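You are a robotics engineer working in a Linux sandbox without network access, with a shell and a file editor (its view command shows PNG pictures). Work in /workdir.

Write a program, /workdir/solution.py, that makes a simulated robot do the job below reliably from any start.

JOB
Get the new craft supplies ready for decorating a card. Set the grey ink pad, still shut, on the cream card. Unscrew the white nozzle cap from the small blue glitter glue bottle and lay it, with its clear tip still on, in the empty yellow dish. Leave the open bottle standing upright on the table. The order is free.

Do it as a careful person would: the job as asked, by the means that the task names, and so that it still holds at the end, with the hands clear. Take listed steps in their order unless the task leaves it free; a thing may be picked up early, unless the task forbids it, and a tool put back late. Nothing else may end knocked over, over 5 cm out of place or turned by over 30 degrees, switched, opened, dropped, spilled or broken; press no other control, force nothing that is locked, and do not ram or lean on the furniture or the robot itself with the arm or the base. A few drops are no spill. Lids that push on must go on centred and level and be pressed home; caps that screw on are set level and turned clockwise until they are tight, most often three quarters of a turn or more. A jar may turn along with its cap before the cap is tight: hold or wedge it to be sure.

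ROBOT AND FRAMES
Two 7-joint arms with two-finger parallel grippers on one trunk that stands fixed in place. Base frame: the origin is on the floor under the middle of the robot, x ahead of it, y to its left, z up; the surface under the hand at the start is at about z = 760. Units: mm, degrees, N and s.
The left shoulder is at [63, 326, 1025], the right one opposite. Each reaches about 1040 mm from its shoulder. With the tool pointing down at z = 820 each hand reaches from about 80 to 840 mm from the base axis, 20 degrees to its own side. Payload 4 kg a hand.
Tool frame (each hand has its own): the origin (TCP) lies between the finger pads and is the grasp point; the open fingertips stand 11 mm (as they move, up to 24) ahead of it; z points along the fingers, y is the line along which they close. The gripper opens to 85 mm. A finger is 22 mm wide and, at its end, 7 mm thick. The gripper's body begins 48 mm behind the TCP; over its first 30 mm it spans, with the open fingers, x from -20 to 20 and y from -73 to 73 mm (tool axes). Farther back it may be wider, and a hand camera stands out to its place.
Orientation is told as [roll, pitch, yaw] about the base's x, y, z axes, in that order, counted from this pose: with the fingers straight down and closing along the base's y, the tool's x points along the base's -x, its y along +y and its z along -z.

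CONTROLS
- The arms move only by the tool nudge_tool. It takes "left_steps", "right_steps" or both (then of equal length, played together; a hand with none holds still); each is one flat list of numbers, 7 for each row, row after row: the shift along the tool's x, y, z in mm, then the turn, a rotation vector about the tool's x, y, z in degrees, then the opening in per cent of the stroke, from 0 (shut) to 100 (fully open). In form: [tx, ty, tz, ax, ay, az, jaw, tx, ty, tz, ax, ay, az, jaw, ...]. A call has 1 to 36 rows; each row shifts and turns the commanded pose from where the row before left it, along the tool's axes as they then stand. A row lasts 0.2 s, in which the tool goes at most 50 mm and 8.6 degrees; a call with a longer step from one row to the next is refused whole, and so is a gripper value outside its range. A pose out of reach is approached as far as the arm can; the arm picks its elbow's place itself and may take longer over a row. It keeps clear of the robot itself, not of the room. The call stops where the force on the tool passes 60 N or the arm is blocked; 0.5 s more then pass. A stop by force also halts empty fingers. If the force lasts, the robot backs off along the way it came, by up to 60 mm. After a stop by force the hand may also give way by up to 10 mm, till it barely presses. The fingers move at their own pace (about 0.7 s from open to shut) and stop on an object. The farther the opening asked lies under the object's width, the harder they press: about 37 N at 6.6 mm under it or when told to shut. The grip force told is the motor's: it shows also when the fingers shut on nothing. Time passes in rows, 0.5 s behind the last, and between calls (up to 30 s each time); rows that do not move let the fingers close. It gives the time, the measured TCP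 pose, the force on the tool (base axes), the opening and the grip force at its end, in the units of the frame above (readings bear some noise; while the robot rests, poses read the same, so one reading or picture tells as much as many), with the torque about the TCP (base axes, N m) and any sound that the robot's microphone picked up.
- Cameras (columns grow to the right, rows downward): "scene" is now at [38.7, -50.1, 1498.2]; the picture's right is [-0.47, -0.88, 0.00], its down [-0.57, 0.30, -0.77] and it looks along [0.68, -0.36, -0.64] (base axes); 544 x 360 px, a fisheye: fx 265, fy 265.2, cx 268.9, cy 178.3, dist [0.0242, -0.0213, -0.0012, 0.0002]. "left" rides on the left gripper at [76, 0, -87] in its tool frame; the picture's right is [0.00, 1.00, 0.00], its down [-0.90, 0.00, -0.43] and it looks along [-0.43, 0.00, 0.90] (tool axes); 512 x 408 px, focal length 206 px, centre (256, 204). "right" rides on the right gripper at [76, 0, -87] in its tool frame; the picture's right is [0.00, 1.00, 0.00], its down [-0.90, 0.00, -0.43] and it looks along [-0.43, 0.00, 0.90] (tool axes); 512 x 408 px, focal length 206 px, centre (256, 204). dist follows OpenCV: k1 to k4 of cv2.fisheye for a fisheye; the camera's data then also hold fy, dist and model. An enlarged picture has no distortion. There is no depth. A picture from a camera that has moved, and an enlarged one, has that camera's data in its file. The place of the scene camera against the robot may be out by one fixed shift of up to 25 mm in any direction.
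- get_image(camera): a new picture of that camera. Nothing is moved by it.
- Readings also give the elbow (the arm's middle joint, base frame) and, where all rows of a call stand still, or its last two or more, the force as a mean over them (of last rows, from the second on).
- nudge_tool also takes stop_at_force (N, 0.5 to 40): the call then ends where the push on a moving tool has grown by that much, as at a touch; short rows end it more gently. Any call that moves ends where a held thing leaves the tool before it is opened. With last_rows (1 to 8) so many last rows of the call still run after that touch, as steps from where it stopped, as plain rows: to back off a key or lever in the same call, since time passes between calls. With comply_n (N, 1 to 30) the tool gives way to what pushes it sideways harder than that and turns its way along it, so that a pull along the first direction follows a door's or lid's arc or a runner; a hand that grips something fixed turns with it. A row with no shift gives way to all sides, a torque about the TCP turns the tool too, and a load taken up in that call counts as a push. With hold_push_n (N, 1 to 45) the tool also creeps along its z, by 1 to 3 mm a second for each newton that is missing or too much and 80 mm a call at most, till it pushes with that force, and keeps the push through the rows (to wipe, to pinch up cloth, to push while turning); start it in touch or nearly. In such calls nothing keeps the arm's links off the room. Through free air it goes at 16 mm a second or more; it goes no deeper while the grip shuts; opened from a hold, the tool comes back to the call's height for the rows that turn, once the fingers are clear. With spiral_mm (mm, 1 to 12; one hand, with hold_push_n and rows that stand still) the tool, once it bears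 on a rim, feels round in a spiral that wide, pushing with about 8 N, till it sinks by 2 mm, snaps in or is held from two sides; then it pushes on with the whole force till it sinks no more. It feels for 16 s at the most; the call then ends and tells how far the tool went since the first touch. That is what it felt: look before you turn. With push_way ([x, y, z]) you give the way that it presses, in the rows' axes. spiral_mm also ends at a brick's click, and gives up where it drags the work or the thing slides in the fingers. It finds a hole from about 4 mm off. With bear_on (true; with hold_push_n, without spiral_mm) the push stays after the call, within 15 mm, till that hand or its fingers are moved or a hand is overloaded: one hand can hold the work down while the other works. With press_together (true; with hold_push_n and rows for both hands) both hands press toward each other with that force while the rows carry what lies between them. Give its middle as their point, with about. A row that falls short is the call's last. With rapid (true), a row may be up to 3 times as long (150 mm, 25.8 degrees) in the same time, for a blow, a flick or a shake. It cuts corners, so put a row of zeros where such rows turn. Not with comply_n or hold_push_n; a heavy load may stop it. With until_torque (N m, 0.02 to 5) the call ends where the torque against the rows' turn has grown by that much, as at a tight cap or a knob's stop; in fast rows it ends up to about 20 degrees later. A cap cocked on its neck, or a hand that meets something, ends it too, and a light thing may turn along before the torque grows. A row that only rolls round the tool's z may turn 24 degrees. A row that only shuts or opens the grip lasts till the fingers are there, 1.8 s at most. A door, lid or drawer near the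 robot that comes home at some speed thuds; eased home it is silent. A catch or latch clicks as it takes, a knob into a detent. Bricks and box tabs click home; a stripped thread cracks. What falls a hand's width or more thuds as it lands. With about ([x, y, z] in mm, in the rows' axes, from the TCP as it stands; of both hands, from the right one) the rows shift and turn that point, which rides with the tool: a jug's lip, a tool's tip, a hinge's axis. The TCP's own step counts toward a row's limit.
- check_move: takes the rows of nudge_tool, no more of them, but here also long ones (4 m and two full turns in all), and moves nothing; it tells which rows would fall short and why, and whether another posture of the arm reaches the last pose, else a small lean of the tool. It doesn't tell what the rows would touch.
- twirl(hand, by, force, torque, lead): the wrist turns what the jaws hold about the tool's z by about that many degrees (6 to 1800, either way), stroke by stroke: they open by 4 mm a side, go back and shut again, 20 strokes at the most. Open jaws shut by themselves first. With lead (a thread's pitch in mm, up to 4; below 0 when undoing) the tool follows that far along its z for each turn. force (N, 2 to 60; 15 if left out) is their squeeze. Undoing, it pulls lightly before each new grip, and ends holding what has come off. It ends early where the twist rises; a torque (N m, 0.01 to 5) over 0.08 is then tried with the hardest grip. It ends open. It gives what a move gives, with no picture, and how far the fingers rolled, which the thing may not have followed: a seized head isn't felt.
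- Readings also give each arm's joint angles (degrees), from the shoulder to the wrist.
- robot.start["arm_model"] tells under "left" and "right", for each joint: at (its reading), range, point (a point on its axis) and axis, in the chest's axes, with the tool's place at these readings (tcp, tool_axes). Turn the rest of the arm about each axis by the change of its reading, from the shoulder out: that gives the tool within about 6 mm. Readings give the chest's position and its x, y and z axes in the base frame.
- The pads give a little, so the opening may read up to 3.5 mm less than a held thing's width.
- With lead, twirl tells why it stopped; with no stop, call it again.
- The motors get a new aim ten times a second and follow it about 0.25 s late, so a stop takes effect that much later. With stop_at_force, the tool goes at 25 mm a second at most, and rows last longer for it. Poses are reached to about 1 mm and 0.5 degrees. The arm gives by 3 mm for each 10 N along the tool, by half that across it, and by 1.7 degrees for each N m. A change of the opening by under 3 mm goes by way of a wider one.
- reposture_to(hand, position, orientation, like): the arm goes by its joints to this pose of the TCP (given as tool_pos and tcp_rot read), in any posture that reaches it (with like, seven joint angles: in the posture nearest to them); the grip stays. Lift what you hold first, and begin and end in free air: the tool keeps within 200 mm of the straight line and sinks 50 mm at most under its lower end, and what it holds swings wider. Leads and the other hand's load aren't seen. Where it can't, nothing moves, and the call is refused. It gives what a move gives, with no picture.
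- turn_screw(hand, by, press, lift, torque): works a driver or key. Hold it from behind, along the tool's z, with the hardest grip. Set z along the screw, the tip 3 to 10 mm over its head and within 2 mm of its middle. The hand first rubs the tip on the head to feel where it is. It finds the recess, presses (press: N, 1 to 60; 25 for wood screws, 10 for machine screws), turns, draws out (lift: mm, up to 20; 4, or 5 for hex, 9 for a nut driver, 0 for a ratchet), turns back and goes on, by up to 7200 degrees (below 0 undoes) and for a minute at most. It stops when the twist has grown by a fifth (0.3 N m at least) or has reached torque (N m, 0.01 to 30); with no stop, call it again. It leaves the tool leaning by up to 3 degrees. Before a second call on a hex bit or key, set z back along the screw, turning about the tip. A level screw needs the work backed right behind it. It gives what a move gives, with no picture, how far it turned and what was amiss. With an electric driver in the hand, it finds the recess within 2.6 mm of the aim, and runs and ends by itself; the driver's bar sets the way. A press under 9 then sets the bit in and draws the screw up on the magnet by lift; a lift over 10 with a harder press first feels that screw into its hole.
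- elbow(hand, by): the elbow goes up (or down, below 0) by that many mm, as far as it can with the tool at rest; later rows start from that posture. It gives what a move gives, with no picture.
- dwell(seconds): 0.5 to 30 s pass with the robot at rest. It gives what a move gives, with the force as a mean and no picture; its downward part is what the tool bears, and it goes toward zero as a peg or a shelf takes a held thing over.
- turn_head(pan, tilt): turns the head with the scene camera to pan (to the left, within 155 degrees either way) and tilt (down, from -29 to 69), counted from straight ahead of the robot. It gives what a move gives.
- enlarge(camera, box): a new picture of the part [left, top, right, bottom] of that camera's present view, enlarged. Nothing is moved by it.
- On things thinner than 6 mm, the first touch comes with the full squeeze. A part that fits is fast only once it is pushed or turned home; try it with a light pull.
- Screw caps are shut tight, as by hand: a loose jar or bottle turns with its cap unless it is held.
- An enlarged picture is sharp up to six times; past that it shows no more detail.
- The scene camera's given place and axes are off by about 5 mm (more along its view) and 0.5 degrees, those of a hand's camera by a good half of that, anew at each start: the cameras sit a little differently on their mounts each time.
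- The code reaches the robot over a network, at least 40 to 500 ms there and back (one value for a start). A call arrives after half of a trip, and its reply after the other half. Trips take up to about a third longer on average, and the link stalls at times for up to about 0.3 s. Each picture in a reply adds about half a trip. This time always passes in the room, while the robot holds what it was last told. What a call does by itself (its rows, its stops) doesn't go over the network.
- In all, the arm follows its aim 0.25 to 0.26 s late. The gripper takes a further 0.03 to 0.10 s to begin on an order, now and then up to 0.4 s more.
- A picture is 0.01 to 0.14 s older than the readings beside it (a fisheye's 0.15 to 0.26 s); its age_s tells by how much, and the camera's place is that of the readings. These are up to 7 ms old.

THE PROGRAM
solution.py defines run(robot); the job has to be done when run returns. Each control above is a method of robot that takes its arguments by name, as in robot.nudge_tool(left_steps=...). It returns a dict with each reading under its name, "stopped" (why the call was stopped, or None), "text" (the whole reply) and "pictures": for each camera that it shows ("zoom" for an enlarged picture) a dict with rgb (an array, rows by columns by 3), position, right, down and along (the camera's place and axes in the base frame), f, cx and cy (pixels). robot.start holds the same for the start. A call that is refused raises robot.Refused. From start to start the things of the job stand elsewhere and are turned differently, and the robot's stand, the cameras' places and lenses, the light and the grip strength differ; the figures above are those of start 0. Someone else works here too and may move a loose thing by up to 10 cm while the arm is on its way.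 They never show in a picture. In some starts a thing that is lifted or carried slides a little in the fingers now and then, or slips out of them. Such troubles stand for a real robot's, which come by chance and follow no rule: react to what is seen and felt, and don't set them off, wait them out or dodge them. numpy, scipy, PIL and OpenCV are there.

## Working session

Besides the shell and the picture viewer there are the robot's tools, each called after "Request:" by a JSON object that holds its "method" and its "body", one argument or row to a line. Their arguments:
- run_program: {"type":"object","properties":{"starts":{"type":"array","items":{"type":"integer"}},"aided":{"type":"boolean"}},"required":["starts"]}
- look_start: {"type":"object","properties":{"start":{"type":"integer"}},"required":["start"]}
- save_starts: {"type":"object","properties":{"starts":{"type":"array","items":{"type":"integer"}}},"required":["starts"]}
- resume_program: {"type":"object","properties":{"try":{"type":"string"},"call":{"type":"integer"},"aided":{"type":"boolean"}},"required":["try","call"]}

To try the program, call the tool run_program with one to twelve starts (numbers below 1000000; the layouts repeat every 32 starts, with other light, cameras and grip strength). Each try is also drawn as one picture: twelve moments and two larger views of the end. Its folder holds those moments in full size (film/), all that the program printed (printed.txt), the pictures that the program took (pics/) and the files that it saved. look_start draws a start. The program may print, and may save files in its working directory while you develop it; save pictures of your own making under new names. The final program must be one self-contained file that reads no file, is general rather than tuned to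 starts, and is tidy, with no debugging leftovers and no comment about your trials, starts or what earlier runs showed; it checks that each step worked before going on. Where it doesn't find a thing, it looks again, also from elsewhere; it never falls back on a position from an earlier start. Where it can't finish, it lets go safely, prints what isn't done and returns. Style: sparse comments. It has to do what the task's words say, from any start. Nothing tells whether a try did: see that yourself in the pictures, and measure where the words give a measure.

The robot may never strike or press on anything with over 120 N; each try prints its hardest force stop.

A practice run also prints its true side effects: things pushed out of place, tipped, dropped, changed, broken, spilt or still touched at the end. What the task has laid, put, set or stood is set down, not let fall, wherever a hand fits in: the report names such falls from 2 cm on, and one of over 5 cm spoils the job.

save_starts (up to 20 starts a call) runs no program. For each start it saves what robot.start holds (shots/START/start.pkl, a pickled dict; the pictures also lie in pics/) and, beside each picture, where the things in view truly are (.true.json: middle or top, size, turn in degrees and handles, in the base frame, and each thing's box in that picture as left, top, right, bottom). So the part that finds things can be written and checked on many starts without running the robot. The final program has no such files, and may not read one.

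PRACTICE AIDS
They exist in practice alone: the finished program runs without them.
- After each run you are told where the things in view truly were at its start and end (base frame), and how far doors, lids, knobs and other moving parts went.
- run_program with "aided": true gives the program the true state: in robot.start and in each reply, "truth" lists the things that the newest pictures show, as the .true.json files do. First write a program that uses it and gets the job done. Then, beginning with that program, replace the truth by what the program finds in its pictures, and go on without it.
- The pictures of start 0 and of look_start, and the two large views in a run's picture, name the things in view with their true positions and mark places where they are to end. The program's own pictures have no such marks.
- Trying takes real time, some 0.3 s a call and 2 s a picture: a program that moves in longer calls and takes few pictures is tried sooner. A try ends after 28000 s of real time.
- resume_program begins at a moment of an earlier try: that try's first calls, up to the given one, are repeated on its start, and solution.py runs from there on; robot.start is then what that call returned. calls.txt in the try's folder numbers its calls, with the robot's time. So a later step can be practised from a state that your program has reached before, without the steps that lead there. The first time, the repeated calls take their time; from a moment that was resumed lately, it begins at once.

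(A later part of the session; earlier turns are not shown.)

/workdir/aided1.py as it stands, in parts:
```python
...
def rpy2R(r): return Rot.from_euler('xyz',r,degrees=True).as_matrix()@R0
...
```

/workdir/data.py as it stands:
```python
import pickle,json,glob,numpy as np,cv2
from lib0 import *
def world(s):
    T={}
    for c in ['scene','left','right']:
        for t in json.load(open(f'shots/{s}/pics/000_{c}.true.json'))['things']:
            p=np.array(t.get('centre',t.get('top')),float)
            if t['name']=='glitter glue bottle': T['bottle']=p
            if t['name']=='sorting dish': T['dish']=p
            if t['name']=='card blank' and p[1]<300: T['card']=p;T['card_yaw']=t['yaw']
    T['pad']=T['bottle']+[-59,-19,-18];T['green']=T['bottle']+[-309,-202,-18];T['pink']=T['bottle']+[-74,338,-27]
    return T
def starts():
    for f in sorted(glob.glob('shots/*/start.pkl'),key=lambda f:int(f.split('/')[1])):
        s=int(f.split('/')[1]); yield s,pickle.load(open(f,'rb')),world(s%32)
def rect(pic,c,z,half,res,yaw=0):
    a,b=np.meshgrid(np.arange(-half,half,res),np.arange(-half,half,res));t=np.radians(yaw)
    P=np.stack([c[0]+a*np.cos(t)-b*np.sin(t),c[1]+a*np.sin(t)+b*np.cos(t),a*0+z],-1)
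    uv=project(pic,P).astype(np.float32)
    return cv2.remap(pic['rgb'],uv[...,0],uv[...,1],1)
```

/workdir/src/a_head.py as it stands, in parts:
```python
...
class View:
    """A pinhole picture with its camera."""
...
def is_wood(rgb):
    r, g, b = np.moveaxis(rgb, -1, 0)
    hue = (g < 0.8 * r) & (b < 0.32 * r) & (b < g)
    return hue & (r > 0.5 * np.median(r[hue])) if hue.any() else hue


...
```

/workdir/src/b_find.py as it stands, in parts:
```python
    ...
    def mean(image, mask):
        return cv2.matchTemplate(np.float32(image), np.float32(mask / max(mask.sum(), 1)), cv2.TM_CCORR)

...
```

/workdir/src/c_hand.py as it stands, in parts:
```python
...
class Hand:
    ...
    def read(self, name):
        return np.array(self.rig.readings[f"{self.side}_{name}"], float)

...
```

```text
truly, at the start (base frame, mm): ink pad middle [680.0, -17.0, 769.0], turned -108.0 degrees; card blank middle [550.0, -102.0, 760.0], turned -110.0 degrees; glitter glue bottle middle [739.0, 2.0, 787.0], turned -32.0 degrees; sorting dish top [412.0, -2.0, 764.0], turned -174.0 degrees; ink pad lid middle [430.0, -200.0, 777.0], turned -90.0 degrees; ink pad middle [430.0, -200.0, 769.0], turned -90.0 degrees; tassel chain middle [558.0, -245.0, 764.0], turned to 0.0 degrees (shut 0.0, open 75.0); tassel pack lid middle [572.0, -237.0, 769.0], turned to -0.0 degrees (shut 0.0, open 168.0); tassel chain middle [571.0, -273.0, 764.0], turned to 0.0 degrees (shut 0.0, open 75.0); tassel chain middle [576.0, -236.0, 764.0], turned to 0.0 degrees (shut 0.0, open 75.0); tassel chain middle [575.0, -264.0, 764.0], turned to 0.0 degrees (shut 0.0, open 75.0); tassel chain middle [576.0, -207.0, 764.0], turned to 0.0 degrees (shut 0.0, open 75.0); bag clasp middle [549.0,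 -315.0, 761.0], turned -78.0 degrees; tassel pack middle [590.0, -236.0, 762.0], turned -93.0 degrees; beaded stick pin middle [568.0, 147.0, 812.0], turned -90.0 degrees; beaded stick pin middle [568.0, 177.0, 812.0], turned -90.0 degrees
truly, at the end (base frame, mm): ink pad middle [680.0, -17.0, 769.0], turned -108.0 degrees; card blank middle [550.0, -102.0, 760.0], turned -110.0 degrees; glitter glue bottle middle [739.0, 2.0, 787.0], turned -32.0 degrees; sorting dish top [412.0, -2.0, 764.0], turned -174.0 degrees; beaded stick pin middle [568.0, 207.0, 812.0], turned -90.0 degrees; beaded stick pin middle [568.0, 177.0, 812.0], turned -90.0 degrees; beaded stick pin middle [568.0, 147.0, 812.0], turned -90.0 degrees; rubber stamp middle [545.0, 275.0, 774.0], turned -84.0 degrees; rubber stamp middle [549.0, 323.0, 774.0], turned -98.0 degrees; leaf charm middle [644.0, 232.0, 765.0], turned -151.0 degrees; flower charm middle [637.0, 202.0, 766.0], turned -61.0 degrees; charm dish middle [655.0, 212.0, 770.0], turned -90.0 degrees; stick pin stand middle [552.0, 162.0, 780.0], turned -90.0 degrees; star charm middle [673.0, 222.0, 765.0], turned 119.0 degrees; heart charm middle [665.0, 194.0, 765.0], turned 29.0 degrees; charm stand middle [558.0, -420.0, 826.0], turned -90.0 degrees
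truly, parts that move: tassel chain turns from 0 (shut) to 75 (open) degrees: 0 at the start, 0 to 0 on the way, 0 at the end; tassel pack lid turns from 0 (shut) to 168 (open) degrees: -0 at the start, -0 to -0 on the way, -0 at the end; tassel chain turns from 0 (shut) to 75 (open) degrees: 0 at the start, 0 to 0 on the way, 0 at the end; tassel chain turns from 0 (shut) to 75 (open) degrees: 0 at the start, 0 to 0 on the way, 0 at the end; tassel chain turns from 0 (shut) to 75 (open) degrees: 0 at the start, 0 to 0 on the way, 0 at the end; tassel chain turns from 0 (shut) to 75 (open) degrees: 0 at the start, 0 to 0 on the way, 0 at the end; clasp gate turns from 0 (shut) to 32 (open) degrees: -0 at the start, -0 to -0 on the way, -0 at the end; tassel chain turns from 0 (shut) to 75 (open) degrees: 0 at the start, 0 to 0 on the way, 0 at the end
[-36.   22.1 -29.1 126.6  24.9 -29.9  -4.1] [-10.8   6.3 -29.4 107.8   3.2  66.8 -19.6]
[[0.0, 1.6, 0.0], [2.1, -0.7, 1.0], [1.4, 0.1, 0.7], [1.9, -0.0, 0.9]] [-11.7  22.7 -31.4  92.1  21.7  50.8 -26.7]

start 7: the program ran to its end; ended at 28 s after 12 calls; force stops 0; side effects: none; picture: runs/010_start7/film.png
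truly, at the start (base frame, mm): ink pad middle [630.0, -17.0, 769.0], turned -108.0 degrees; card blank middle [360.0, -112.0, 760.0], turned 53.0 degrees; glitter glue bottle middle [689.0, 2.0, 787.0], turned -32.0 degrees; sorting dish top [314.0, -55.0, 765.0], turned 99.0 degrees; beaded stick pin middle [518.0, 147.0, 812.0], turned -90.0 degrees; beaded stick pin middle [518.0, 177.0, 812.0], turned -90.0 degrees; beaded stick pin middle [518.0, 207.0, 812.0], turned -90.0 degrees; tassel pack lid middle [522.0, -237.0, 769.0], turned to -0.0 degrees (shut 0.0, open 168.0); tassel chain middle [507.0, -206.0, 764.0], turned to 0.0 degrees (shut 0.0, open 75.0); tassel chain middle [509.0, -215.0, 764.0], turned to 0.0 degrees (shut 0.0, open 75.0); tassel chain middle [526.0, -207.0, 764.0], turned to 0.0 degrees (shut 0.0, open 75.0); tassel chain middle [529.0, -198.0, 764.0], turned to 0.0 degrees (shut 0.0, open 75.0); tassel chain middle [505.0, -226.0, 764.0], turned to 0.0 degrees (shut 0.0, open 75.0); tassel chain middle [527.0, -216.0, 764.0], turned to 0.0 degrees (shut 0.0, open 75.0); tassel chain middle [524.0, -227.0, 764.0], turned to 0.0 degrees (shut 0.0, open 75.0); tassel chain middle [526.0, -236.0, 764.0], turned to 0.0 degrees (shut 0.0, open 75.0)
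truly, at the end (base frame, mm): ink pad middle [630.0, -17.0, 769.0], turned -108.0 degrees; card blank middle [360.0, -112.0, 760.0], turned 53.0 degrees; glitter glue bottle middle [689.0, 2.0, 787.0], turned -32.0 degrees; sorting dish top [314.0, -55.0, 765.0], turned 99.0 degrees; beaded stick pin middle [518.0, 207.0, 812.0], turned -90.0 degrees; beaded stick pin middle [518.0, 177.0, 812.0], turned -90.0 degrees; leaf charm middle [594.0, 232.0, 765.0], turned -151.0 degrees; charm dish middle [605.0, 212.0, 770.0], turned -90.0 degrees; star charm middle [623.0, 222.0, 765.0], turned 119.0 degrees; flower charm middle [587.0, 202.0, 766.0], turned -61.0 degrees; heart charm middle [615.0, 194.0, 765.0], turned 29.0 degrees; rubber stamp middle [495.0, 275.0, 774.0], turned -84.0 degrees; rubber stamp middle [499.0, 323.0, 774.0], turned -98.0 degrees; card blank middle [615.0, 340.0, 760.0], turned -94.0 degrees; stick pin blank middle [585.0, 146.0, 763.0], turned -90.0 degrees; stick pin stand middle [502.0, 162.0, 780.0], turned -90.0 degrees
truly, parts that move: tassel pack lid turns from 0 (shut) to 168 (open) degrees: -0 at the start, -0 to -0 on the way, -0 at the end; tassel chain turns from 0 (shut) to 75 (open) degrees: 0 at the start, 0 to 0 on the way, 0 at the end; tassel chain turns from 0 (shut) to 75 (open) degrees: 0 at the start, 0 to 0 on the way, 0 at the end; tassel chain turns from 0 (shut) to 75 (open) degrees: 0 at the start, 0 to 0 on the way, 0 at the end; tassel chain turns from 0 (shut) to 75 (open) degrees: 0 at the start, 0 to 0 on the way, 0 at the end; tassel chain turns from 0 (shut) to 75 (open) degrees: 0 at the start, 0 to 0 on the way, 0 at the end; tassel chain turns from 0 (shut) to 75 (open) degrees: 0 at the start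, 0 to 0 on the way, 0 at the end; tassel chain turns from 0 (shut) to 75 (open) degrees: 0 at the start, 0 to 0 on the way, 0 at the end
[-35.5  21.9 -28.7 126.5  24.6 -29.6  -4. ] [-10.1   6.3 -28.8 107.8   3.4  66.9 -19.8]
[[0.0, -0.3, 0.0], [-1.2, -0.4, -0.6], [-1.0, -0.7, -0.5], [-1.6, -1.1, -0.7]] [-11.2  22.7 -30.8  91.9  21.7  50.4 -26.6]

start 9: the program ran to its end; ended at 30 s after 12 calls; force stops 0; side effects: none; picture: runs/010_start9/film.png
truly, at the start (base frame, mm): ink pad middle [680.0, 33.0, 769.0], turned -108.0 degrees; card blank middle [523.0, 31.0, 760.0], turned 82.0 degrees; glitter glue bottle middle [739.0, 52.0, 787.0], turned -32.0 degrees; sorting dish top [350.0, 70.0, 764.0], turned -16.0 degrees; beaded stick pin middle [568.0, 227.0, 812.0], turned -90.0 degrees; beaded stick pin middle [568.0, 197.0, 812.0], turned -90.0 degrees; beaded stick pin middle [568.0, 257.0, 812.0], turned -90.0 degrees; ink pad lid middle [430.0, -150.0, 777.0], turned -90.0 degrees; ink pad middle [430.0, -150.0, 769.0], turned -90.0 degrees; stick pin stand middle [552.0, 212.0, 780.0], turned -90.0 degrees; tassel pack lid middle [572.0, -187.0, 769.0], turned to -0.0 degrees (shut 0.0, open 168.0); sorting dish middle [350.0, 70.0, 770.0], turned -16.0 degrees; rubber stamp middle [545.0, 325.0, 774.0], turned -84.0 degrees; bag clasp middle [549.0, -265.0, 761.0], turned -78.0 degrees; tassel pack middle [590.0, -186.0, 762.0], turned -93.0 degrees; rubber stamp middle [549.0, 373.0, 774.0], turned -98.0 degrees
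truly, at the end (base frame, mm): ink pad middle [680.0, 33.0, 769.0], turned -108.0 degrees; card blank middle [523.0, 31.0, 760.0], turned 82.0 degrees; glitter glue bottle middle [739.0, 52.0, 787.0], turned -32.0 degrees; sorting dish top [350.0, 70.0, 764.0], turned -16.0 degrees; beaded stick pin middle [568.0, 257.0, 812.0], turned -90.0 degrees; beaded stick pin middle [568.0, 227.0, 812.0], turned -90.0 degrees; beaded stick pin middle [568.0, 197.0, 812.0], turned -90.0 degrees; stick pin stand middle [552.0, 212.0, 780.0], turned -90.0 degrees; flower charm middle [637.0, 252.0, 766.0], turned -61.0 degrees; rubber stamp middle [545.0, 325.0, 774.0], turned -84.0 degrees; leaf charm middle [644.0, 282.0, 765.0], turned -151.0 degrees; charm dish middle [655.0, 262.0, 770.0], turned -90.0 degrees; charm stand middle [558.0, -370.0, 826.0], turned -90.0 degrees; heart charm middle [665.0, 244.0, 765.0], turned 29.0 degrees; star charm middle [673.0, 272.0, 765.0], turned 119.0 degrees; stick pin blank middle [635.0, 196.0, 763.0], turned -90.0 degrees
truly, parts that move: tassel pack lid turns from 0 (shut) to 168 (open) degrees: -0 at the start, -0 to -0 on the way, -0 at the end; clasp gate turns from 0 (shut) to 32 (open) degrees: -0 at the start, -0 to -0 on the way, -0 at the end; clasp swivel turns from 0 (shut) to 360 (open) degrees: 0 at the start, 0 to 0 on the way, 0 at the end; tassel chain turns from 0 (shut) to 75 (open) degrees: 0 at the start, 0 to 0 on the way, 0 at the end; tassel chain turns from 0 (shut) to 75 (open) degrees: 0 at the start, 0 to 0 on the way, 0 at the end; tassel chain turns from 0 (shut) to 75 (open) degrees: 0 at the start, 0 to 0 on the way, 0 at the end; tassel chain turns from 0 (shut) to 75 (open) degrees: 0 at the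 start, 0 to 0 on the way, 0 at the end; tassel chain turns from 0 (shut) to 75 (open) degrees: 0 at the start, 0 to 0 on the way, 0 at the end
[-36.   22.2 -29.4 126.6  23.8 -29.9  -3.2] [ -9.1   6.1 -27.5 107.8   2.9  66.9 -19.2]
[[-0.1, -2.0, -0.1], [-2.2, -0.1, -1.0], [-1.2, -0.9, -0.6], [-0.5, -0.3, -0.2]] [-10.5  22.5 -30.2  91.7  21.5  51.4 -27.4]

start 12: the program ran to its end; ended at 27 s after 12 calls; force stops 0; side effects: none; picture: runs/010_start12/film.png
truly, at the start (base frame, mm): ink pad middle [630.0, 83.0, 769.0], turned -108.0 degrees; card blank middle [482.0, 24.0, 760.0], turned 162.0 degrees; glitter glue bottle middle [689.0, 102.0, 787.0], turned -32.0 degrees; sorting dish top [306.0, 78.0, 764.0], turned 172.0 degrees; beaded stick pin middle [518.0, 307.0, 812.0], turned -90.0 degrees; beaded stick pin middle [517.0, 277.0, 812.0], turned -90.0 degrees; beaded stick pin middle [518.0, 247.0, 812.0], turned -90.0 degrees; rubber stamp middle [495.0, 375.0, 774.0], turned -84.0 degrees; rubber stamp middle [499.0, 423.0, 774.0], turned -98.0 degrees; leaf charm middle [594.0, 332.0, 765.0], turned -151.0 degrees; stick pin stand middle [502.0, 262.0, 780.0], turned -90.0 degrees; flower charm middle [587.0, 302.0, 766.0], turned -61.0 degrees; rubber stamp middle [495.0, 471.0, 774.0], turned -87.0 degrees; charm dish middle [605.0, 312.0, 770.0], turned -90.0 degrees; star charm middle [623.0, 322.0, 765.0], turned 119.0 degrees; heart charm middle [615.0, 294.0, 765.0], turned 29.0 degrees
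truly, at the end (base frame, mm): ink pad middle [630.0, 83.0, 769.0], turned -108.0 degrees; card blank middle [482.0, 24.0, 760.0], turned 162.0 degrees; glitter glue bottle middle [689.0, 102.0, 787.0], turned -32.0 degrees; sorting dish top [306.0, 78.0, 764.0], turned 172.0 degrees; beaded stick pin middle [518.0, 247.0, 812.0], turned -90.0 degrees; beaded stick pin middle [517.0, 277.0, 812.0], turned -90.0 degrees; beaded stick pin middle [518.0, 307.0, 812.0], turned -90.0 degrees; stick pin blank middle [585.0, 246.0, 763.0], turned -90.0 degrees; stick pin blank middle [581.0, 232.0, 763.0], turned -87.0 degrees; stick pin blank middle [581.0, 215.0, 763.0], turned -81.0 degrees; heart charm middle [615.0, 294.0, 765.0], turned 29.0 degrees; flower charm middle [587.0, 302.0, 766.0], turned -61.0 degrees; charm dish middle [605.0, 312.0, 770.0], turned -90.0 degrees; stick pin stand middle [502.0, 262.0, 780.0], turned -90.0 degrees; star charm middle [623.0, 322.0, 765.0], turned 119.0 degrees; leaf charm middle [594.0, 332.0, 765.0], turned -151.0 degrees
truly, parts that move: tassel pack lid turns from 0 (shut) to 168 (open) degrees: -0 at the start, -0 to -0 on the way, -0 at the end; tassel chain turns from 0 (shut) to 75 (open) degrees: 0 at the start, 0 to 0 on the way, 0 at the end; tassel chain turns from 0 (shut) to 75 (open) degrees: 0 at the start, 0 to 0 on the way, 0 at the end; tassel chain turns from 0 (shut) to 75 (open) degrees: 0 at the start, 0 to 0 on the way, 0 at the end; tassel chain turns from 0 (shut) to 75 (open) degrees: 0 at the start, 0 to 0 on the way, 0 at the end; tassel chain turns from 0 (shut) to 75 (open) degrees: 0 at the start, 0 to 0 on the way, 0 at the end; tassel chain turns from 0 (shut) to 75 (open) degrees: 0 at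 the start, 0 to 0 on the way, 0 at the end; tassel chain turns from 0 (shut) to 75 (open) degrees: 0 at the start, 0 to 0 on the way, 0 at the end
[-36.4  22.1 -29.8 126.4  24.4 -29.3  -3.4] [ -8.5   6.1 -26.5 107.9   2.7  66.7 -18.9]
[[-0.8, -1.9, -0.4], [0.9, -0.6, 0.4], [2.1, -0.6, 1.0], [0.4, -2.0, 0.2]] [-10.   22.7 -29.4  91.5  21.   51.2 -26.2]

start 15: the program ran to its end; ended at 24 s after 12 calls; force stops 0; side effects: none; picture: runs/010_start15/film.png
truly, at the start (base frame, mm): ink pad middle [630.0, 83.0, 769.0], turned -108.0 degrees; card blank middle [500.0, -1.0, 760.0], turned -171.0 degrees; glitter glue bottle middle [689.0, 102.0, 787.0], turned -32.0 degrees; sorting dish top [402.0, 201.0, 764.0], turned 173.0 degrees; beaded stick pin middle [518.0, 307.0, 812.0], turned -90.0 degrees; beaded stick pin middle [518.0, 277.0, 812.0], turned -90.0 degrees; beaded stick pin middle [518.0, 247.0, 812.0], turned -90.0 degrees; rubber stamp middle [495.0, 375.0, 774.0], turned -84.0 degrees; rubber stamp middle [499.0, 423.0, 774.0], turned -98.0 degrees; rubber stamp middle [495.0, 471.0, 774.0], turned -87.0 degrees; leaf charm middle [594.0, 332.0, 765.0], turned -151.0 degrees; stick pin stand middle [502.0, 262.0, 780.0], turned -90.0 degrees; flower charm middle [587.0, 302.0, 766.0], turned -61.0 degrees; charm dish middle [605.0, 312.0, 770.0], turned -90.0 degrees; ink pad lid middle [380.0, -100.0, 777.0], turned -90.0 degrees; star charm middle [623.0, 322.0, 765.0], turned 119.0 degrees
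truly, at the end (base frame, mm): ink pad middle [630.0, 83.0, 769.0], turned -108.0 degrees; card blank middle [500.0, -1.0, 760.0], turned -171.0 degrees; glitter glue bottle middle [689.0, 102.0, 787.0], turned -32.0 degrees; sorting dish top [402.0, 201.0, 764.0], turned 173.0 degrees; beaded stick pin middle [518.0, 247.0, 812.0], turned -90.0 degrees; beaded stick pin middle [518.0, 277.0, 812.0], turned -90.0 degrees; beaded stick pin middle [518.0, 307.0, 812.0], turned -90.0 degrees; stick pin blank middle [585.0, 246.0, 763.0], turned -90.0 degrees; stick pin blank middle [581.0, 232.0, 763.0], turned -87.0 degrees; stick pin blank middle [581.0, 215.0, 763.0], turned -81.0 degrees; heart charm middle [615.0, 294.0, 765.0], turned 29.0 degrees; flower charm middle [587.0, 302.0, 766.0], turned -61.0 degrees; charm dish middle [605.0, 312.0, 770.0], turned -90.0 degrees; star charm middle [623.0, 322.0, 765.0], turned 119.0 degrees; stick pin stand middle [502.0, 262.0, 780.0], turned -90.0 degrees; leaf charm middle [594.0, 332.0, 765.0], turned -151.0 degrees
truly, parts that move: tassel chain turns from 0 (shut) to 75 (open) degrees: 0 at the start, 0 to 0 on the way, 0 at the end; tassel chain turns from 0 (shut) to 75 (open) degrees: 0 at the start, 0 to 0 on the way, 0 at the end; tassel pack lid turns from 0 (shut) to 168 (open) degrees: -0 at the start, -0 to -0 on the way, -0 at the end; tassel chain turns from 0 (shut) to 75 (open) degrees: 0 at the start, 0 to 0 on the way, 0 at the end; tassel chain turns from 0 (shut) to 75 (open) degrees: 0 at the start, 0 to 0 on the way, 0 at the end; tassel chain turns from 0 (shut) to 75 (open) degrees: 0 at the start, 0 to 0 on the way, 0 at the end; tassel chain turns from 0 (shut) to 75 (open) degrees: 0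 at the start, 0 to 0 on the way, 0 at the end; tassel chain turns from 0 (shut) to 75 (open) degrees: 0 at the start, 0 to 0 on the way, 0 at the end
[-36.1  22.  -29.4 126.4  24.8 -29.3  -4.1] [ -8.9   6.1 -27.3 107.9   3.1  66.8 -19.3]
[[0.5, 2.3, 0.2], [-1.8, 3.9, -0.9], [-2.2, 2.7, -1.1], [-1.9, 3.0, -0.9]] [-10.3  22.7 -29.9  91.6  21.7  51.1 -26.8]

start 22: the program ran to its end; ended at 30 s after 12 calls; force stops 0; side effects: none; picture: runs/010_start22/film.png
truly, at the start (base frame, mm): ink pad middle [680.0, -17.0, 769.0], turned -108.0 degrees; card blank middle [481.0, -68.0, 760.0], turned -178.0 degrees; glitter glue bottle middle [739.0, 2.0, 787.0], turned -32.0 degrees; sorting dish top [349.0, -109.0, 764.0], turned -174.0 degrees; beaded stick pin middle [568.0, 147.0, 812.0], turned -90.0 degrees; beaded stick pin middle [568.0, 177.0, 812.0], turned -90.0 degrees; beaded stick pin middle [568.0, 207.0, 812.0], turned -90.0 degrees; stick pin stand middle [552.0, 162.0, 780.0], turned -90.0 degrees; ink pad lid middle [430.0, -200.0, 777.0], turned -90.0 degrees; ink pad middle [430.0, -200.0, 769.0], turned -90.0 degrees; bag clasp middle [549.0, -315.0, 761.0], turned -78.0 degrees; rubber stamp middle [545.0, 275.0, 774.0], turned -84.0 degrees; tassel pack lid middle [572.0, -237.0, 769.0], turned to -0.0 degrees (shut 0.0, open 168.0); charm stand middle [558.0, -420.0, 826.0], turned -90.0 degrees; tassel pack middle [590.0, -236.0, 762.0], turned -93.0 degrees; bag clasp middle [614.0, -322.0, 761.0], turned -115.0 degrees
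truly, at the end (base frame, mm): ink pad middle [680.0, -17.0, 769.0], turned -108.0 degrees; card blank middle [481.0, -68.0, 760.0], turned -178.0 degrees; glitter glue bottle middle [739.0, 2.0, 787.0], turned -32.0 degrees; sorting dish top [349.0, -109.0, 764.0], turned -174.0 degrees; beaded stick pin middle [568.0, 207.0, 812.0], turned -90.0 degrees; beaded stick pin middle [568.0, 177.0, 812.0], turned -90.0 degrees; beaded stick pin middle [568.0, 147.0, 812.0], turned -90.0 degrees; rubber stamp middle [545.0, 275.0, 774.0], turned -84.0 degrees; rubber stamp middle [549.0, 323.0, 774.0], turned -98.0 degrees; leaf charm middle [644.0, 232.0, 765.0], turned -151.0 degrees; flower charm middle [637.0, 202.0, 766.0], turned -61.0 degrees; charm dish middle [655.0, 212.0, 770.0], turned -90.0 degrees; stick pin stand middle [552.0, 162.0, 780.0], turned -90.0 degrees; star charm middle [673.0, 222.0, 765.0], turned 119.0 degrees; heart charm middle [665.0, 194.0, 765.0], turned 29.0 degrees; charm stand middle [558.0, -420.0, 826.0], turned -90.0 degrees
truly, parts that move: tassel pack lid turns from 0 (shut) to 168 (open) degrees: -0 at the start, -0 to -0 on the way, -0 at the end; clasp gate turns from 0 (shut) to 32 (open) degrees: -0 at the start, -0 to -0 on the way, -0 at the end; tassel chain turns from 0 (shut) to 75 (open) degrees: 0 at the start, 0 to 0 on the way, 0 at the end; tassel chain turns from 0 (shut) to 75 (open) degrees: 0 at the start, 0 to 0 on the way, 0 at the end; tassel chain turns from 0 (shut) to 75 (open) degrees: 0 at the start, 0 to 0 on the way, 0 at the end; tassel chain turns from 0 (shut) to 75 (open) degrees: 0 at the start, 0 to 0 on the way, 0 at the end; tassel chain turns from 0 (shut) to 75 (open) degrees: 0 at the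 start, 0 to 0 on the way, 0 at the end; tassel chain turns from 0 (shut) to 75 (open) degrees: 0 at the start, 0 to 0 on the way, 0 at the end
[-36.   22.1 -29.2 126.6  24.5 -29.9  -3.7] [ -8.    6.1 -26.3 107.9   2.8  66.8 -19.2]
[[-2.2, 3.6, -1.1], [-0.9, 3.4, -0.4]] [-11.8  22.7 -31.4  92.3  21.8  50.5 -27. ]

start 28: the program ran to its end; ended at 25 s after 12 calls; force stops 0; side effects: none; picture: runs/010_start28/film.png
truly, at the start (base frame, mm): ink pad middle [680.0, 83.0, 769.0], turned -108.0 degrees; card blank middle [451.0, 33.0, 760.0], turned 145.0 degrees; glitter glue bottle middle [739.0, 102.0, 787.0], turned -32.0 degrees; sorting dish top [401.0, 248.0, 764.0], turned -144.0 degrees; tassel pack lid middle [572.0, -137.0, 769.0], turned to -0.0 degrees (shut 0.0, open 168.0); tassel chain middle [553.0, -172.0, 764.0], turned to 0.0 degrees (shut 0.0, open 75.0); tassel chain middle [556.0, -163.0, 764.0], turned to 0.0 degrees (shut 0.0, open 75.0); tassel chain middle [557.0, -135.0, 764.0], turned to 0.0 degrees (shut 0.0, open 75.0); tassel chain middle [571.0, -173.0, 764.0], turned to 0.0 degrees (shut 0.0, open 75.0); tassel chain middle [575.0, -164.0, 764.0], turned to 0.0 degrees (shut 0.0, open 75.0); tassel chain middle [559.0, -115.0, 764.0], turned to 0.0 degrees (shut 0.0, open 75.0); tassel chain middle [577.0, -146.0, 764.0], turned to 0.0 degrees (shut 0.0, open 75.0); tassel chain middle [576.0, -136.0, 764.0], turned to 0.0 degrees (shut 0.0, open 75.0); tassel chain middle [574.0, -127.0, 764.0], turned to 0.0 degrees (shut 0.0, open 75.0); ink pad lid middle [430.0, -100.0, 777.0], turned -90.0 degrees; tassel chain middle [576.0, -107.0, 764.0], turned to 0.0 degrees (shut 0.0, open 75.0)
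truly, at the end (base frame, mm): ink pad middle [680.0, 83.0, 769.0], turned -108.0 degrees; card blank middle [451.0, 33.0, 760.0], turned 145.0 degrees; glitter glue bottle middle [739.0, 102.0, 787.0], turned -32.0 degrees; sorting dish top [401.0, 248.0, 764.0], turned -144.0 degrees; beaded stick pin middle [568.0, 247.0, 812.0], turned -90.0 degrees; beaded stick pin middle [568.0, 277.0, 812.0], turned -90.0 degrees; beaded stick pin middle [568.0, 307.0, 812.0], turned -90.0 degrees; stick pin stand middle [552.0, 262.0, 780.0], turned -90.0 degrees; flower charm middle [637.0, 302.0, 766.0], turned -61.0 degrees; charm stand middle [558.0, -320.0, 826.0], turned -90.0 degrees; stick pin blank middle [631.0, 232.0, 763.0], turned -87.0 degrees; stick pin blank middle [635.0, 246.0, 763.0], turned -90.0 degrees; stick pin blank middle [631.0, 215.0, 763.0], turned -81.0 degrees; heart charm middle [665.0, 294.0, 765.0], turned 29.0 degrees; charm dish middle [655.0, 312.0, 770.0], turned -90.0 degrees; leaf charm middle [644.0, 332.0, 765.0], turned -151.0 degrees
truly, parts that move: tassel pack lid turns from 0 (shut) to 168 (open) degrees: -0 at the start, -0 to -0 on the way, -0 at the end; tassel chain turns from 0 (shut) to 75 (open) degrees: 0 at the start, 0 to 0 on the way, 0 at the end; tassel chain turns from 0 (shut) to 75 (open) degrees: 0 at the start, 0 to 0 on the way, 0 at the end; tassel chain turns from 0 (shut) to 75 (open) degrees: 0 at the start, 0 to 0 on the way, 0 at the end; tassel chain turns from 0 (shut) to 75 (open) degrees: 0 at the start, 0 to 0 on the way, 0 at the end; tassel chain turns from 0 (shut) to 75 (open) degrees: 0 at the start, 0 to 0 on the way, 0 at the end; tassel chain turns from 0 (shut) to 75 (open) degrees: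 0 at the start, 0 to 0 on the way, 0 at the end; tassel chain turns from 0 (shut) to 75 (open) degrees: 0 at the start, 0 to 0 on the way, 0 at the end
[-36.   22.  -29.1 126.6  24.8 -29.7  -4.1] [-10.2   6.2 -28.7 107.9   3.2  66.7 -19.7]
[[3.1, -0.1, 1.5], [3.1, -2.0, 1.5], [3.2, -1.1, 1.5], [3.9, -0.9, 1.8]] [-11.5  22.9 -30.9  91.6  21.5  51.1 -26.6]

start 30: the program ran to its end; ended at 30 s after 12 calls; force stops 0; side effects: none; picture: runs/010_start30/film.png
truly, at the start (base frame, mm): ink pad middle [630.0, 33.0, 769.0], turned -108.0 degrees; card blank middle [410.0, -26.0, 760.0], turned -41.0 degrees; glitter glue bottle middle [689.0, 52.0, 787.0], turned -32.0 degrees; sorting dish top [340.0, 246.0, 764.0], turned 95.0 degrees; beaded stick pin middle [518.0, 257.0, 812.0], turned -90.0 degrees; beaded stick pin middle [518.0, 227.0, 812.0], turned -90.0 degrees; beaded stick pin middle [518.0, 197.0, 812.0], turned -90.0 degrees; rubber stamp middle [495.0, 325.0, 774.0], turned -84.0 degrees; ink pad lid middle [380.0, -150.0, 777.0], turned -90.0 degrees; rubber stamp middle [499.0, 373.0, 774.0], turned -98.0 degrees; ink pad middle [380.0, -150.0, 769.0], turned -90.0 degrees; stick pin stand middle [502.0, 212.0, 780.0], turned -90.0 degrees; rubber stamp middle [495.0, 421.0, 774.0], turned -87.0 degrees; tassel pack lid middle [522.0, -187.0, 769.0], turned to -0.0 degrees (shut 0.0, open 168.0); tassel chain middle [508.0, -195.0, 764.0], turned to 0.0 degrees (shut 0.0, open 75.0); tassel chain middle [505.0, -204.0, 764.0], turned to 0.0 degrees (shut 0.0, open 75.0)
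truly, at the end (base frame, mm): ink pad middle [630.0, 33.0, 769.0], turned -108.0 degrees; card blank middle [410.0, -26.0, 760.0], turned -41.0 degrees; glitter glue bottle middle [689.0, 52.0, 787.0], turned -32.0 degrees; sorting dish top [340.0, 246.0, 764.0], turned 95.0 degrees; beaded stick pin middle [518.0, 257.0, 812.0], turned -90.0 degrees; beaded stick pin middle [518.0, 227.0, 812.0], turned -90.0 degrees; beaded stick pin middle [518.0, 197.0, 812.0], turned -90.0 degrees; flower charm middle [587.0, 252.0, 766.0], turned -61.0 degrees; charm dish middle [605.0, 262.0, 770.0], turned -90.0 degrees; heart charm middle [615.0, 244.0, 765.0], turned 29.0 degrees; leaf charm middle [594.0, 282.0, 765.0], turned -151.0 degrees; star charm middle [623.0, 272.0, 765.0], turned 119.0 degrees; stick pin blank middle [585.0, 196.0, 763.0], turned -90.0 degrees; stick pin blank middle [581.0, 182.0, 763.0], turned -87.0 degrees; stick pin blank middle [581.0, 165.0, 763.0], turned -81.0 degrees; stick pin stand middle [502.0, 212.0, 780.0], turned -90.0 degrees
truly, parts that move: tassel pack lid turns from 0 (shut) to 168 (open) degrees: -0 at the start, -0 to -0 on the way, -0 at the end; tassel chain turns from 0 (shut) to 75 (open) degrees: 0 at the start, 0 to 0 on the way, 0 at the end; tassel chain turns from 0 (shut) to 75 (open) degrees: 0 at the start, 0 to 0 on the way, 0 at the end; tassel chain turns from 0 (shut) to 75 (open) degrees: 0 at the start, 0 to 0 on the way, 0 at the end; tassel chain turns from 0 (shut) to 75 (open) degrees: 0 at the start, 0 to 0 on the way, 0 at the end; tassel chain turns from 0 (shut) to 75 (open) degrees: 0 at the start, 0 to 0 on the way, 0 at the end; tassel chain turns from 0 (shut) to 75 (open) degrees: 0 at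 the start, 0 to 0 on the way, 0 at the end; tassel chain turns from 0 (shut) to 75 (open) degrees: 0 at the start, 0 to 0 on the way, 0 at the end
[-36.4  22.2 -29.5 126.4  25.1 -29.6  -4.1] [-15.2   6.8 -34.5 107.7   4.2  66.9 -20.6]
[[-1.6, 2.2, -0.7], [-2.2, -0.4, -1.0], [-3.3, 0.9, -1.6], [-2.6, -1.3, -1.2]] [ -9.7  22.5 -29.4  91.9  21.4  50.4 -27.2]

start 31: the program ran to its end; ended at 26 s after 12 calls; force stops 0; side effects: none; picture: runs/010_start31/film.png
truly, at the start (base frame, mm): ink pad middle [730.0, 33.0, 769.0], turned -108.0 degrees; card blank middle [469.0, -17.0, 760.0], turned -179.0 degrees; glitter glue bottle middle [789.0, 52.0, 787.0], turned -32.0 degrees; sorting dish top [377.0, 182.0, 764.0], turned 99.0 degrees; beaded stick pin middle [618.0, 257.0, 812.0], turned -90.0 degrees; beaded stick pin middle [618.0, 227.0, 812.0], turned -90.0 degrees; beaded stick pin middle [618.0, 197.0, 812.0], turned -90.0 degrees; rubber stamp middle [595.0, 325.0, 774.0], turned -84.0 degrees; ink pad lid middle [480.0, -150.0, 777.0], turned -90.0 degrees; sorting dish middle [377.0, 182.0, 770.0], turned 99.0 degrees; rubber stamp middle [599.0, 373.0, 774.0], turned -98.0 degrees; ink pad middle [480.0, -150.0, 769.0], turned -90.0 degrees; stick pin stand middle [602.0, 212.0, 780.0], turned -90.0 degrees; rubber stamp middle [595.0, 421.0, 774.0], turned -87.0 degrees; flower charm middle [687.0, 252.0, 766.0], turned -61.0 degrees; leaf charm middle [694.0, 282.0, 765.0], turned -151.0 degrees
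truly, at the end (base frame, mm): ink pad middle [730.0, 33.0, 769.0], turned -108.0 degrees; card blank middle [469.0, -17.0, 760.0], turned -179.0 degrees; glitter glue bottle middle [789.0, 52.0, 787.0], turned -32.0 degrees; sorting dish top [377.0, 182.0, 764.0], turned 99.0 degrees; beaded stick pin middle [618.0, 257.0, 812.0], turned -90.0 degrees; beaded stick pin middle [618.0, 227.0, 812.0], turned -90.0 degrees; beaded stick pin middle [618.0, 197.0, 812.0], turned -90.0 degrees; charm stand middle [608.0, -370.0, 826.0], turned -90.0 degrees; stick pin stand middle [602.0, 212.0, 780.0], turned -90.0 degrees; rubber stamp middle [595.0, 325.0, 774.0], turned -84.0 degrees; flower charm middle [687.0, 252.0, 766.0], turned -61.0 degrees; rubber stamp middle [599.0, 373.0, 774.0], turned -98.0 degrees; leaf charm middle [694.0, 282.0, 765.0], turned -151.0 degrees; charm dish middle [705.0, 262.0, 770.0], turned -90.0 degrees; heart charm middle [715.0, 244.0, 765.0], turned 29.0 degrees; stick pin blank middle [685.0, 196.0, 763.0], turned -90.0 degrees
truly, parts that move: tassel chain turns from 0 (shut) to 75 (open) degrees: 0 at the start, 0 to 0 on the way, 0 at the end; tassel pack lid turns from 0 (shut) to 168 (open) degrees: -0 at the start, -0 to -0 on the way, -0 at the end; tassel chain turns from 0 (shut) to 75 (open) degrees: 0 at the start, 0 to 0 on the way, 0 at the end; tassel chain turns from 0 (shut) to 75 (open) degrees: 0 at the start, 0 to 0 on the way, 0 at the end; tassel chain turns from 0 (shut) to 75 (open) degrees: 0 at the start, 0 to 0 on the way, 0 at the end; tassel chain turns from 0 (shut) to 75 (open) degrees: 0 at the start, 0 to 0 on the way, 0 at the end; tassel chain turns from 0 (shut) to 75 (open) degrees: 0 at the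 start, 0 to 0 on the way, 0 at the end; tassel chain turns from 0 (shut) to 75 (open) degrees: 0 at the start, 0 to 0 on the way, 0 at the end
[-36.   22.  -29.1 126.4  25.4 -29.4  -4.8] [-10.8   6.2 -29.6 108.    3.5  66.6 -20. ]
[[0.6, -0.3, 0.3], [-1.0, 1.3, -0.5], [-1.0, 2.0, -0.5], [-0.1, 1.9, -0.1]] [-10.   22.5 -29.2  91.8  21.   50.9 -26.2]
```

```bash
cd /workdir && cat > tmp/sv.py <<'E'
import sys;sys.path.insert(0,'/workdir')
from data import *
import glob,os,json,time
exec(''.join(open(f).read() for f in sorted(glob.glob('/workdir/src/[a-d]_*.py'))))
np.set_printoptions(precision=1,suppress=True,linewidth=200)
def load_views(d):
    V=[]
    for r in pickle.load(open(d+'/views.pkl','rb')):
        v=View.__new__(View);v.__dict__.update(r);v.rgb=np.float32(v.rgb);V.append(v)
    return V
RUNS=sorted(glob.glob('/workdir/runs/010_*'),key=lambda d:int(d.split('start')[1]))
def num(d): return int(d.split('start')[1])
E
python - <<'E'
exec(open('/workdir/tmp/sv.py').read())
rows=[]
for d in (RUNS[0],RUNS[8]):
    V=load_views(d);r=[]
    for v in V:
        im=np.uint8(v.rgb).copy();e=cv2.Canny(v.seen*255,50,100)>0;im[e]=(0,255,0);r.append(im)
    r.append(np.uint8(is_wood(V[3].rgb)[...,None]*V[3].rgb+~is_wood(V[3].rgb)[...,None]*np.array([0,0,255])))
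    rows+=[np.hstack(r[:3]),np.hstack(r[3:])]
cv2.imwrite('/workdir/tmp/a.png',np.vstack(rows)[...,::-1])
E
```

```text
(no output)
```

View /workdir/tmp/a.png

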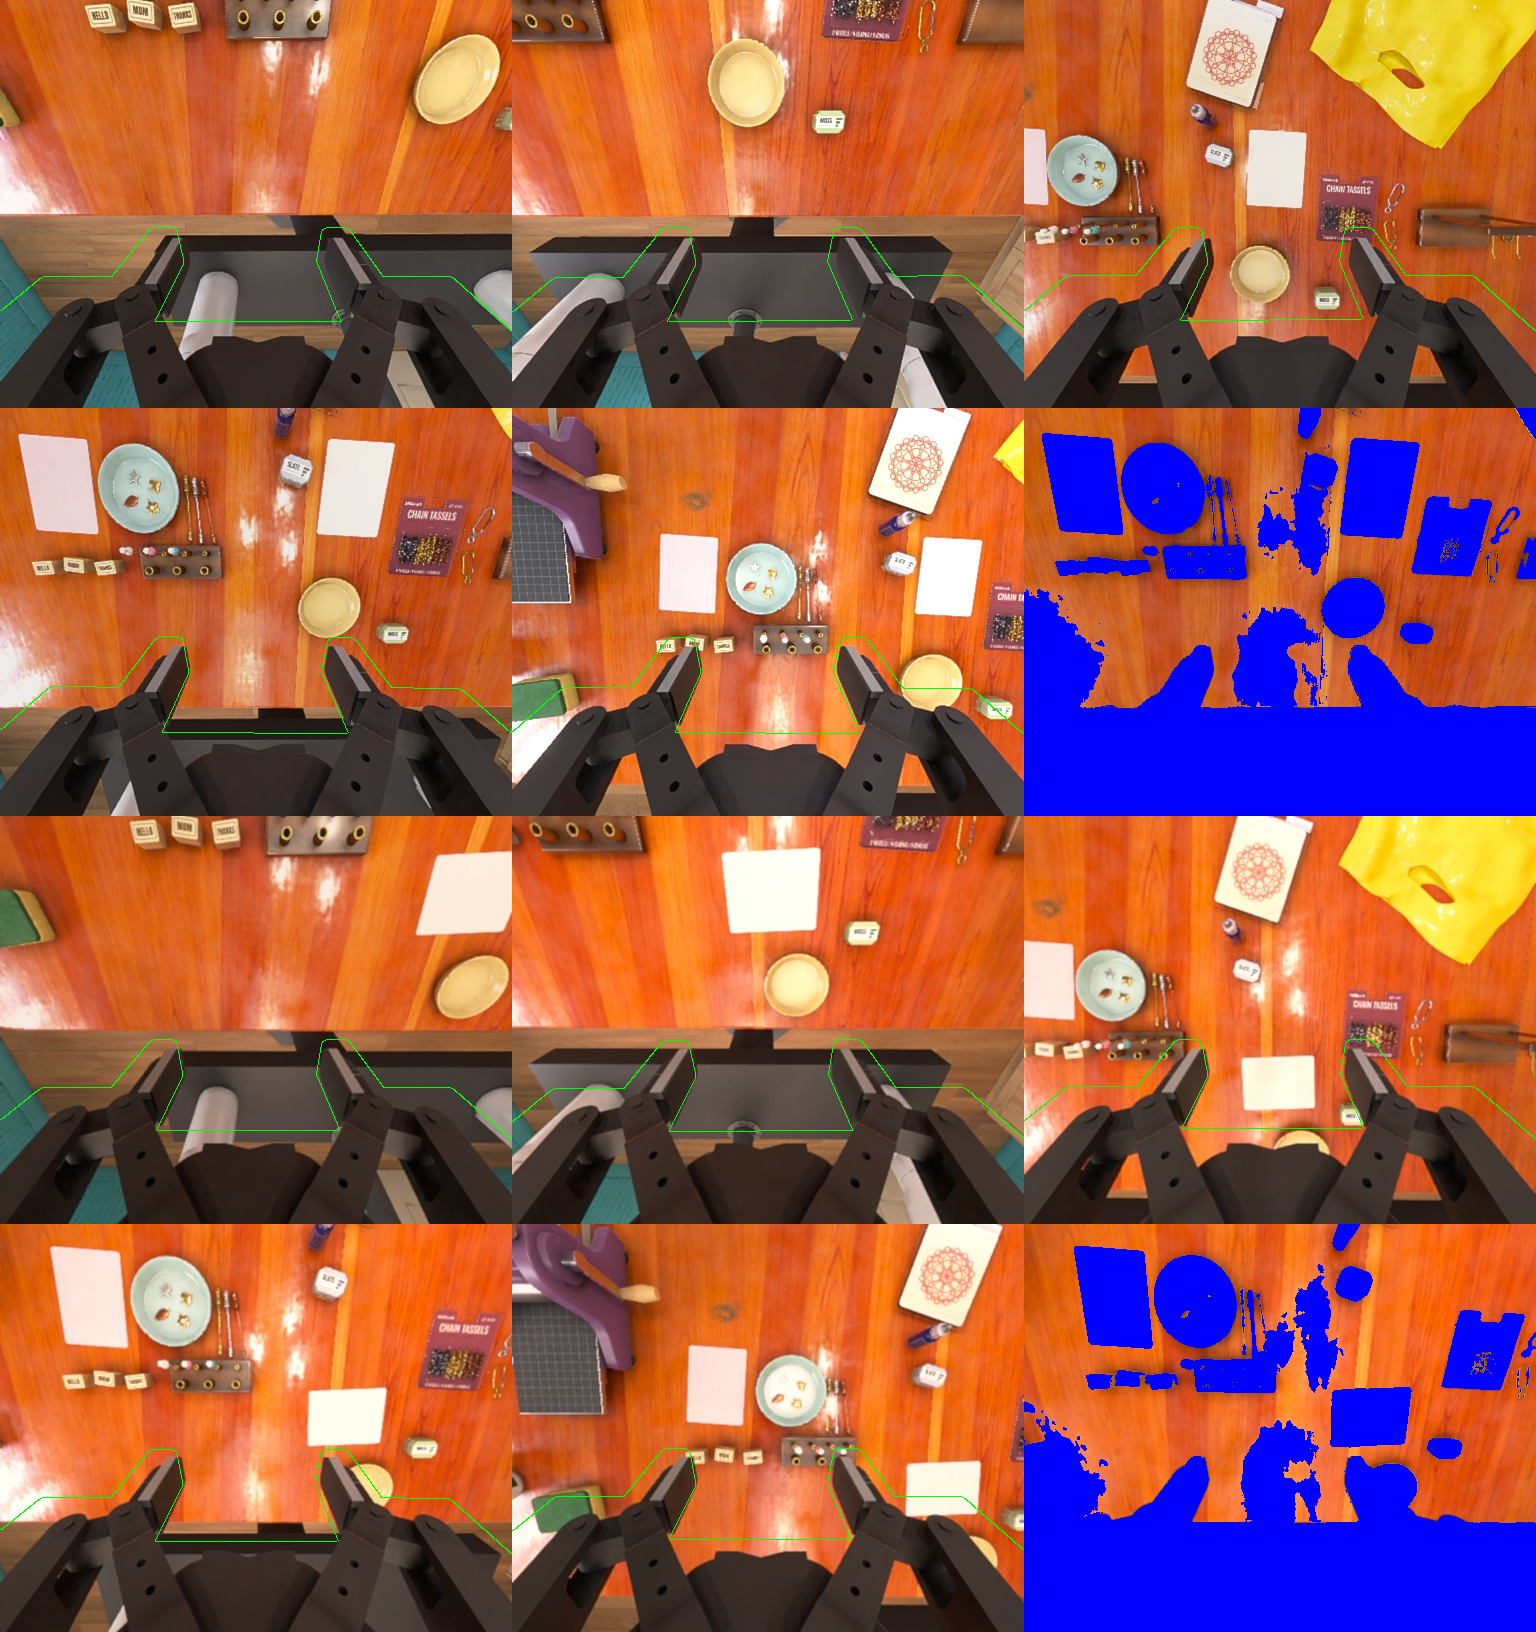

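```bash
cd /workdir && python - <<'E'
exec(open('/workdir/tmp/sv.py').read())
rows=[]
for s in (0,5,30):
    fs=sorted(glob.glob(f'runs/010_start{s}/pics/*_left.png'))
    r=[]
    for f in (fs[0],fs[3],fs[4],fs[5]):
        im=cv2.imread(f)
        c=np.hstack([im[220:270,155:203],im[220:270,309:357]])
        r.append(cv2.resize(c,None,fx=4,fy=4,interpolation=cv2.INTER_NEAREST))
    rows.append(np.hstack(r))
cv2.imwrite('tmp/a.png',np.vstack(rows))
E
cat runs/010_start5/pics/006_left.json 2>/dev/null | head -c 600; ls runs/010_start5/pics
```

```text
{"position": [446.8, 240.1, 1097.2], "right": [-0.0027, -1.0, 0.0025], "down": [-0.9017, 0.0036, 0.4325], "along": [-0.4325, -0.0011, -0.9017], "f": 206.5, "cx": 256.0, "cy": 204.0, "age_s": 0.116}000_left.json
000_left.png
000_right.json
000_right.png
000_scene.json
000_scene.png
006_left.json
006_left.png
008_left.json
008_left.png
011_left.json
011_left.png
013_left.json
013_left.png
015_left.json
015_left.png
```

View /workdir/tmp/a.png

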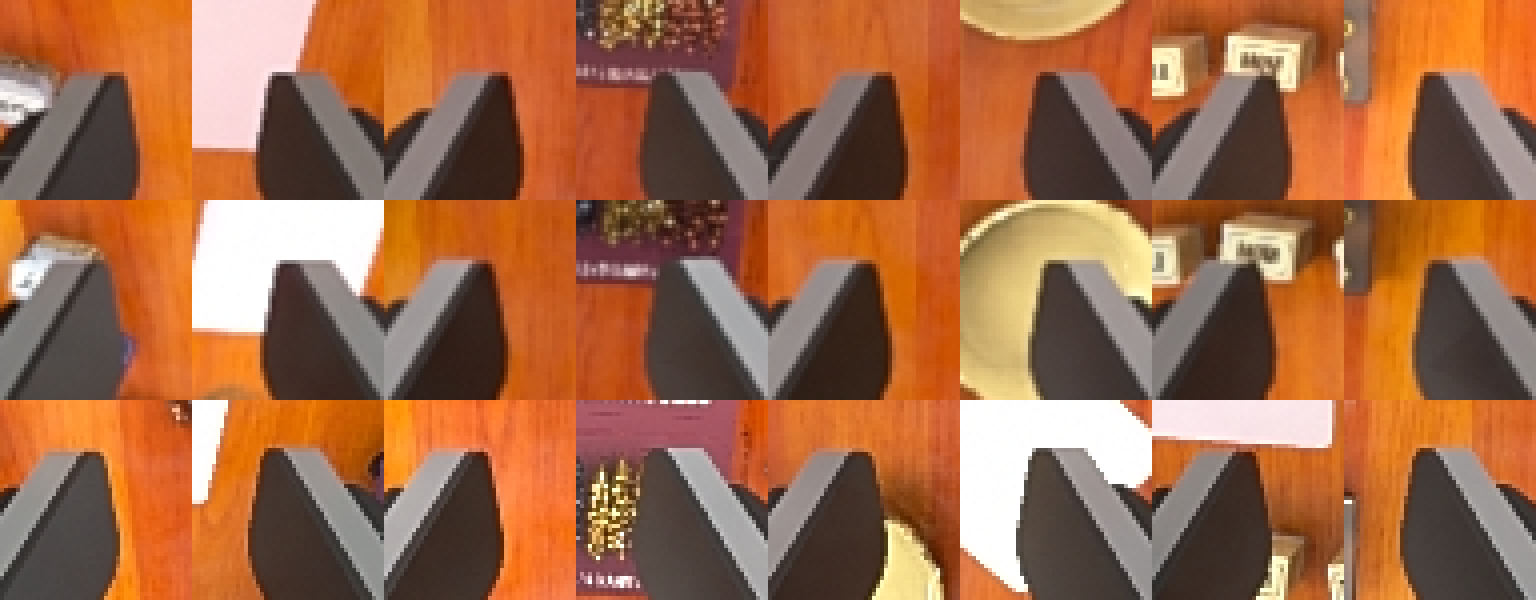

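```bash
cd /workdir && python - <<'E'
exec(open('/workdir/tmp/sv.py').read())
for s in (2,):
    L=pickle.load(open(f'runs/007_start{s}/log.pkl','rb'))
    for r in L:
        c=r['cam'];R=rpy2R(r['read'][c+'_tcp_rot']);p=np.array(r['read'][c+'_tool_pos']);pic=r['pic']
        print(r['tag'],c,R.T@(np.array(pic['position'])-p),np.round(R.T@np.array(pic['along']),4).tolist(),np.round(R.T@np.array(pic['right']),4).tolist(),pic['f'])
S=[]
for s,d,W in starts():
    for c in('left','right'):
        R=rpy2R(d[c+'_tcp_rot']);pic=d['pictures'][c]
        S.append([*R.T@(np.array(pic['position'])-d[c+'_tool_pos']),*1000*R.T@np.array(pic['along']),pic['f']])
print(np.mean(S,0),np.std(S,0))
E
```

```text
survey left [ 75.7   0.2 -87.1] [-0.4315, -0.0013, 0.9021] [-0.0004, 1.0, 0.0011] 206.5
survey right [ 76.5   0.3 -86.5] [-0.4322, -0.0004, 0.9017] [0.0001, 1.0, 0.0004] 206.5
survey left [ 76.7   0.5 -86.4] [-0.433, -0.0013, 0.9014] [0.0005, 1.0, 0.0018] 206.5
survey right [ 76.2   0.4 -86.3] [-0.4323, -0.0012, 0.9016] [-0.0001, 1.0, 0.0013] 206.5
pad hover left [ 77.2  -0.3 -86.2] [-0.4315, -0.0006, 0.9021] [0.0007, 1.0, 0.001] 206.5
pad at left [ 75.6   0.2 -86.9] [-0.432, 0.0001, 0.9019] [0.0004, 1.0, 0.0001] 206.5
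pad up left [ 75.6   0.  -86.6] [-0.4322, -0.0, 0.9018] [0.0, 1.0, 0.0001] 206.5
pad over left [ 75.8  -0.8 -87. ] [-0.4314, 0.0006, 0.9022] [-0.0001, 1.0, -0.0008] 206.5
pad placed left [ 75.1   0.2 -86.9] [-0.4316, 0.0002, 0.9021] [0.0005, 1.0, -0.0001] 206.5
bottle far right [ 76.2  -0.4 -86.5] [-0.429, 0.0014, 0.9033] [0.0017, 1.0, -0.0007] 206.5
bottle hover right [ 76.2  -0.3 -87.1] [-0.4305, 0.0007, 0.9027] [0.0012, 1.0001, -0.0001] 206.5
bottle at right [ 76.4  -0.5 -86.7] [-0.4297, 0.0015, 0.9031] [0.0012, 1.0, -0.001] 206.5
bottle held right [ 76.2  -0.3 -86.6] [-0.4293, 0.0015, 0.9032] [0.0014, 1.0001, -0.001] 206.5
cap hover left [ 75.9   0.9 -86.6] [-0.4295, 0.0002, 0.9031] [-0.0015, 0.9999, -0.001] 206.5
cap hover left [ 77.1   0.6 -86.4] [-0.4291, 0.0002, 0.9033] [0.0014, 0.9999, 0.0004] 206.5
cap off right [ 76.2  -0.3 -86.3] [-0.4288, 0.0019, 0.9034] [0.0012, 1.0, -0.0015] 206.5
cap up left [ 75.5   0.5 -86.3] [-0.4312, 0.0008, 0.9023] [-0.0008, 1.0, -0.0012] 206.5
bottle open right [ 75.9  -0.5 -86.8] [-0.4286, 0.0017, 0.9034] [0.0009, 1.0, -0.0014] 206.5
cap over left [ 75.7   0.4 -86.8] [-0.4313, 0.0015, 0.9023] [0.0005, 1.0, -0.0014] 206.5
cap placed left [ 75.4   0.3 -86.6] [-0.4314, 0.0025, 0.9021] [-0.0002, 1.0, -0.0028] 206.5
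[  76.3    0.1  -86.7 -430.3   -0.1  902.7  206.5] [0.5 0.4 0.3 0.9 0.7 0.4 0. ]
```

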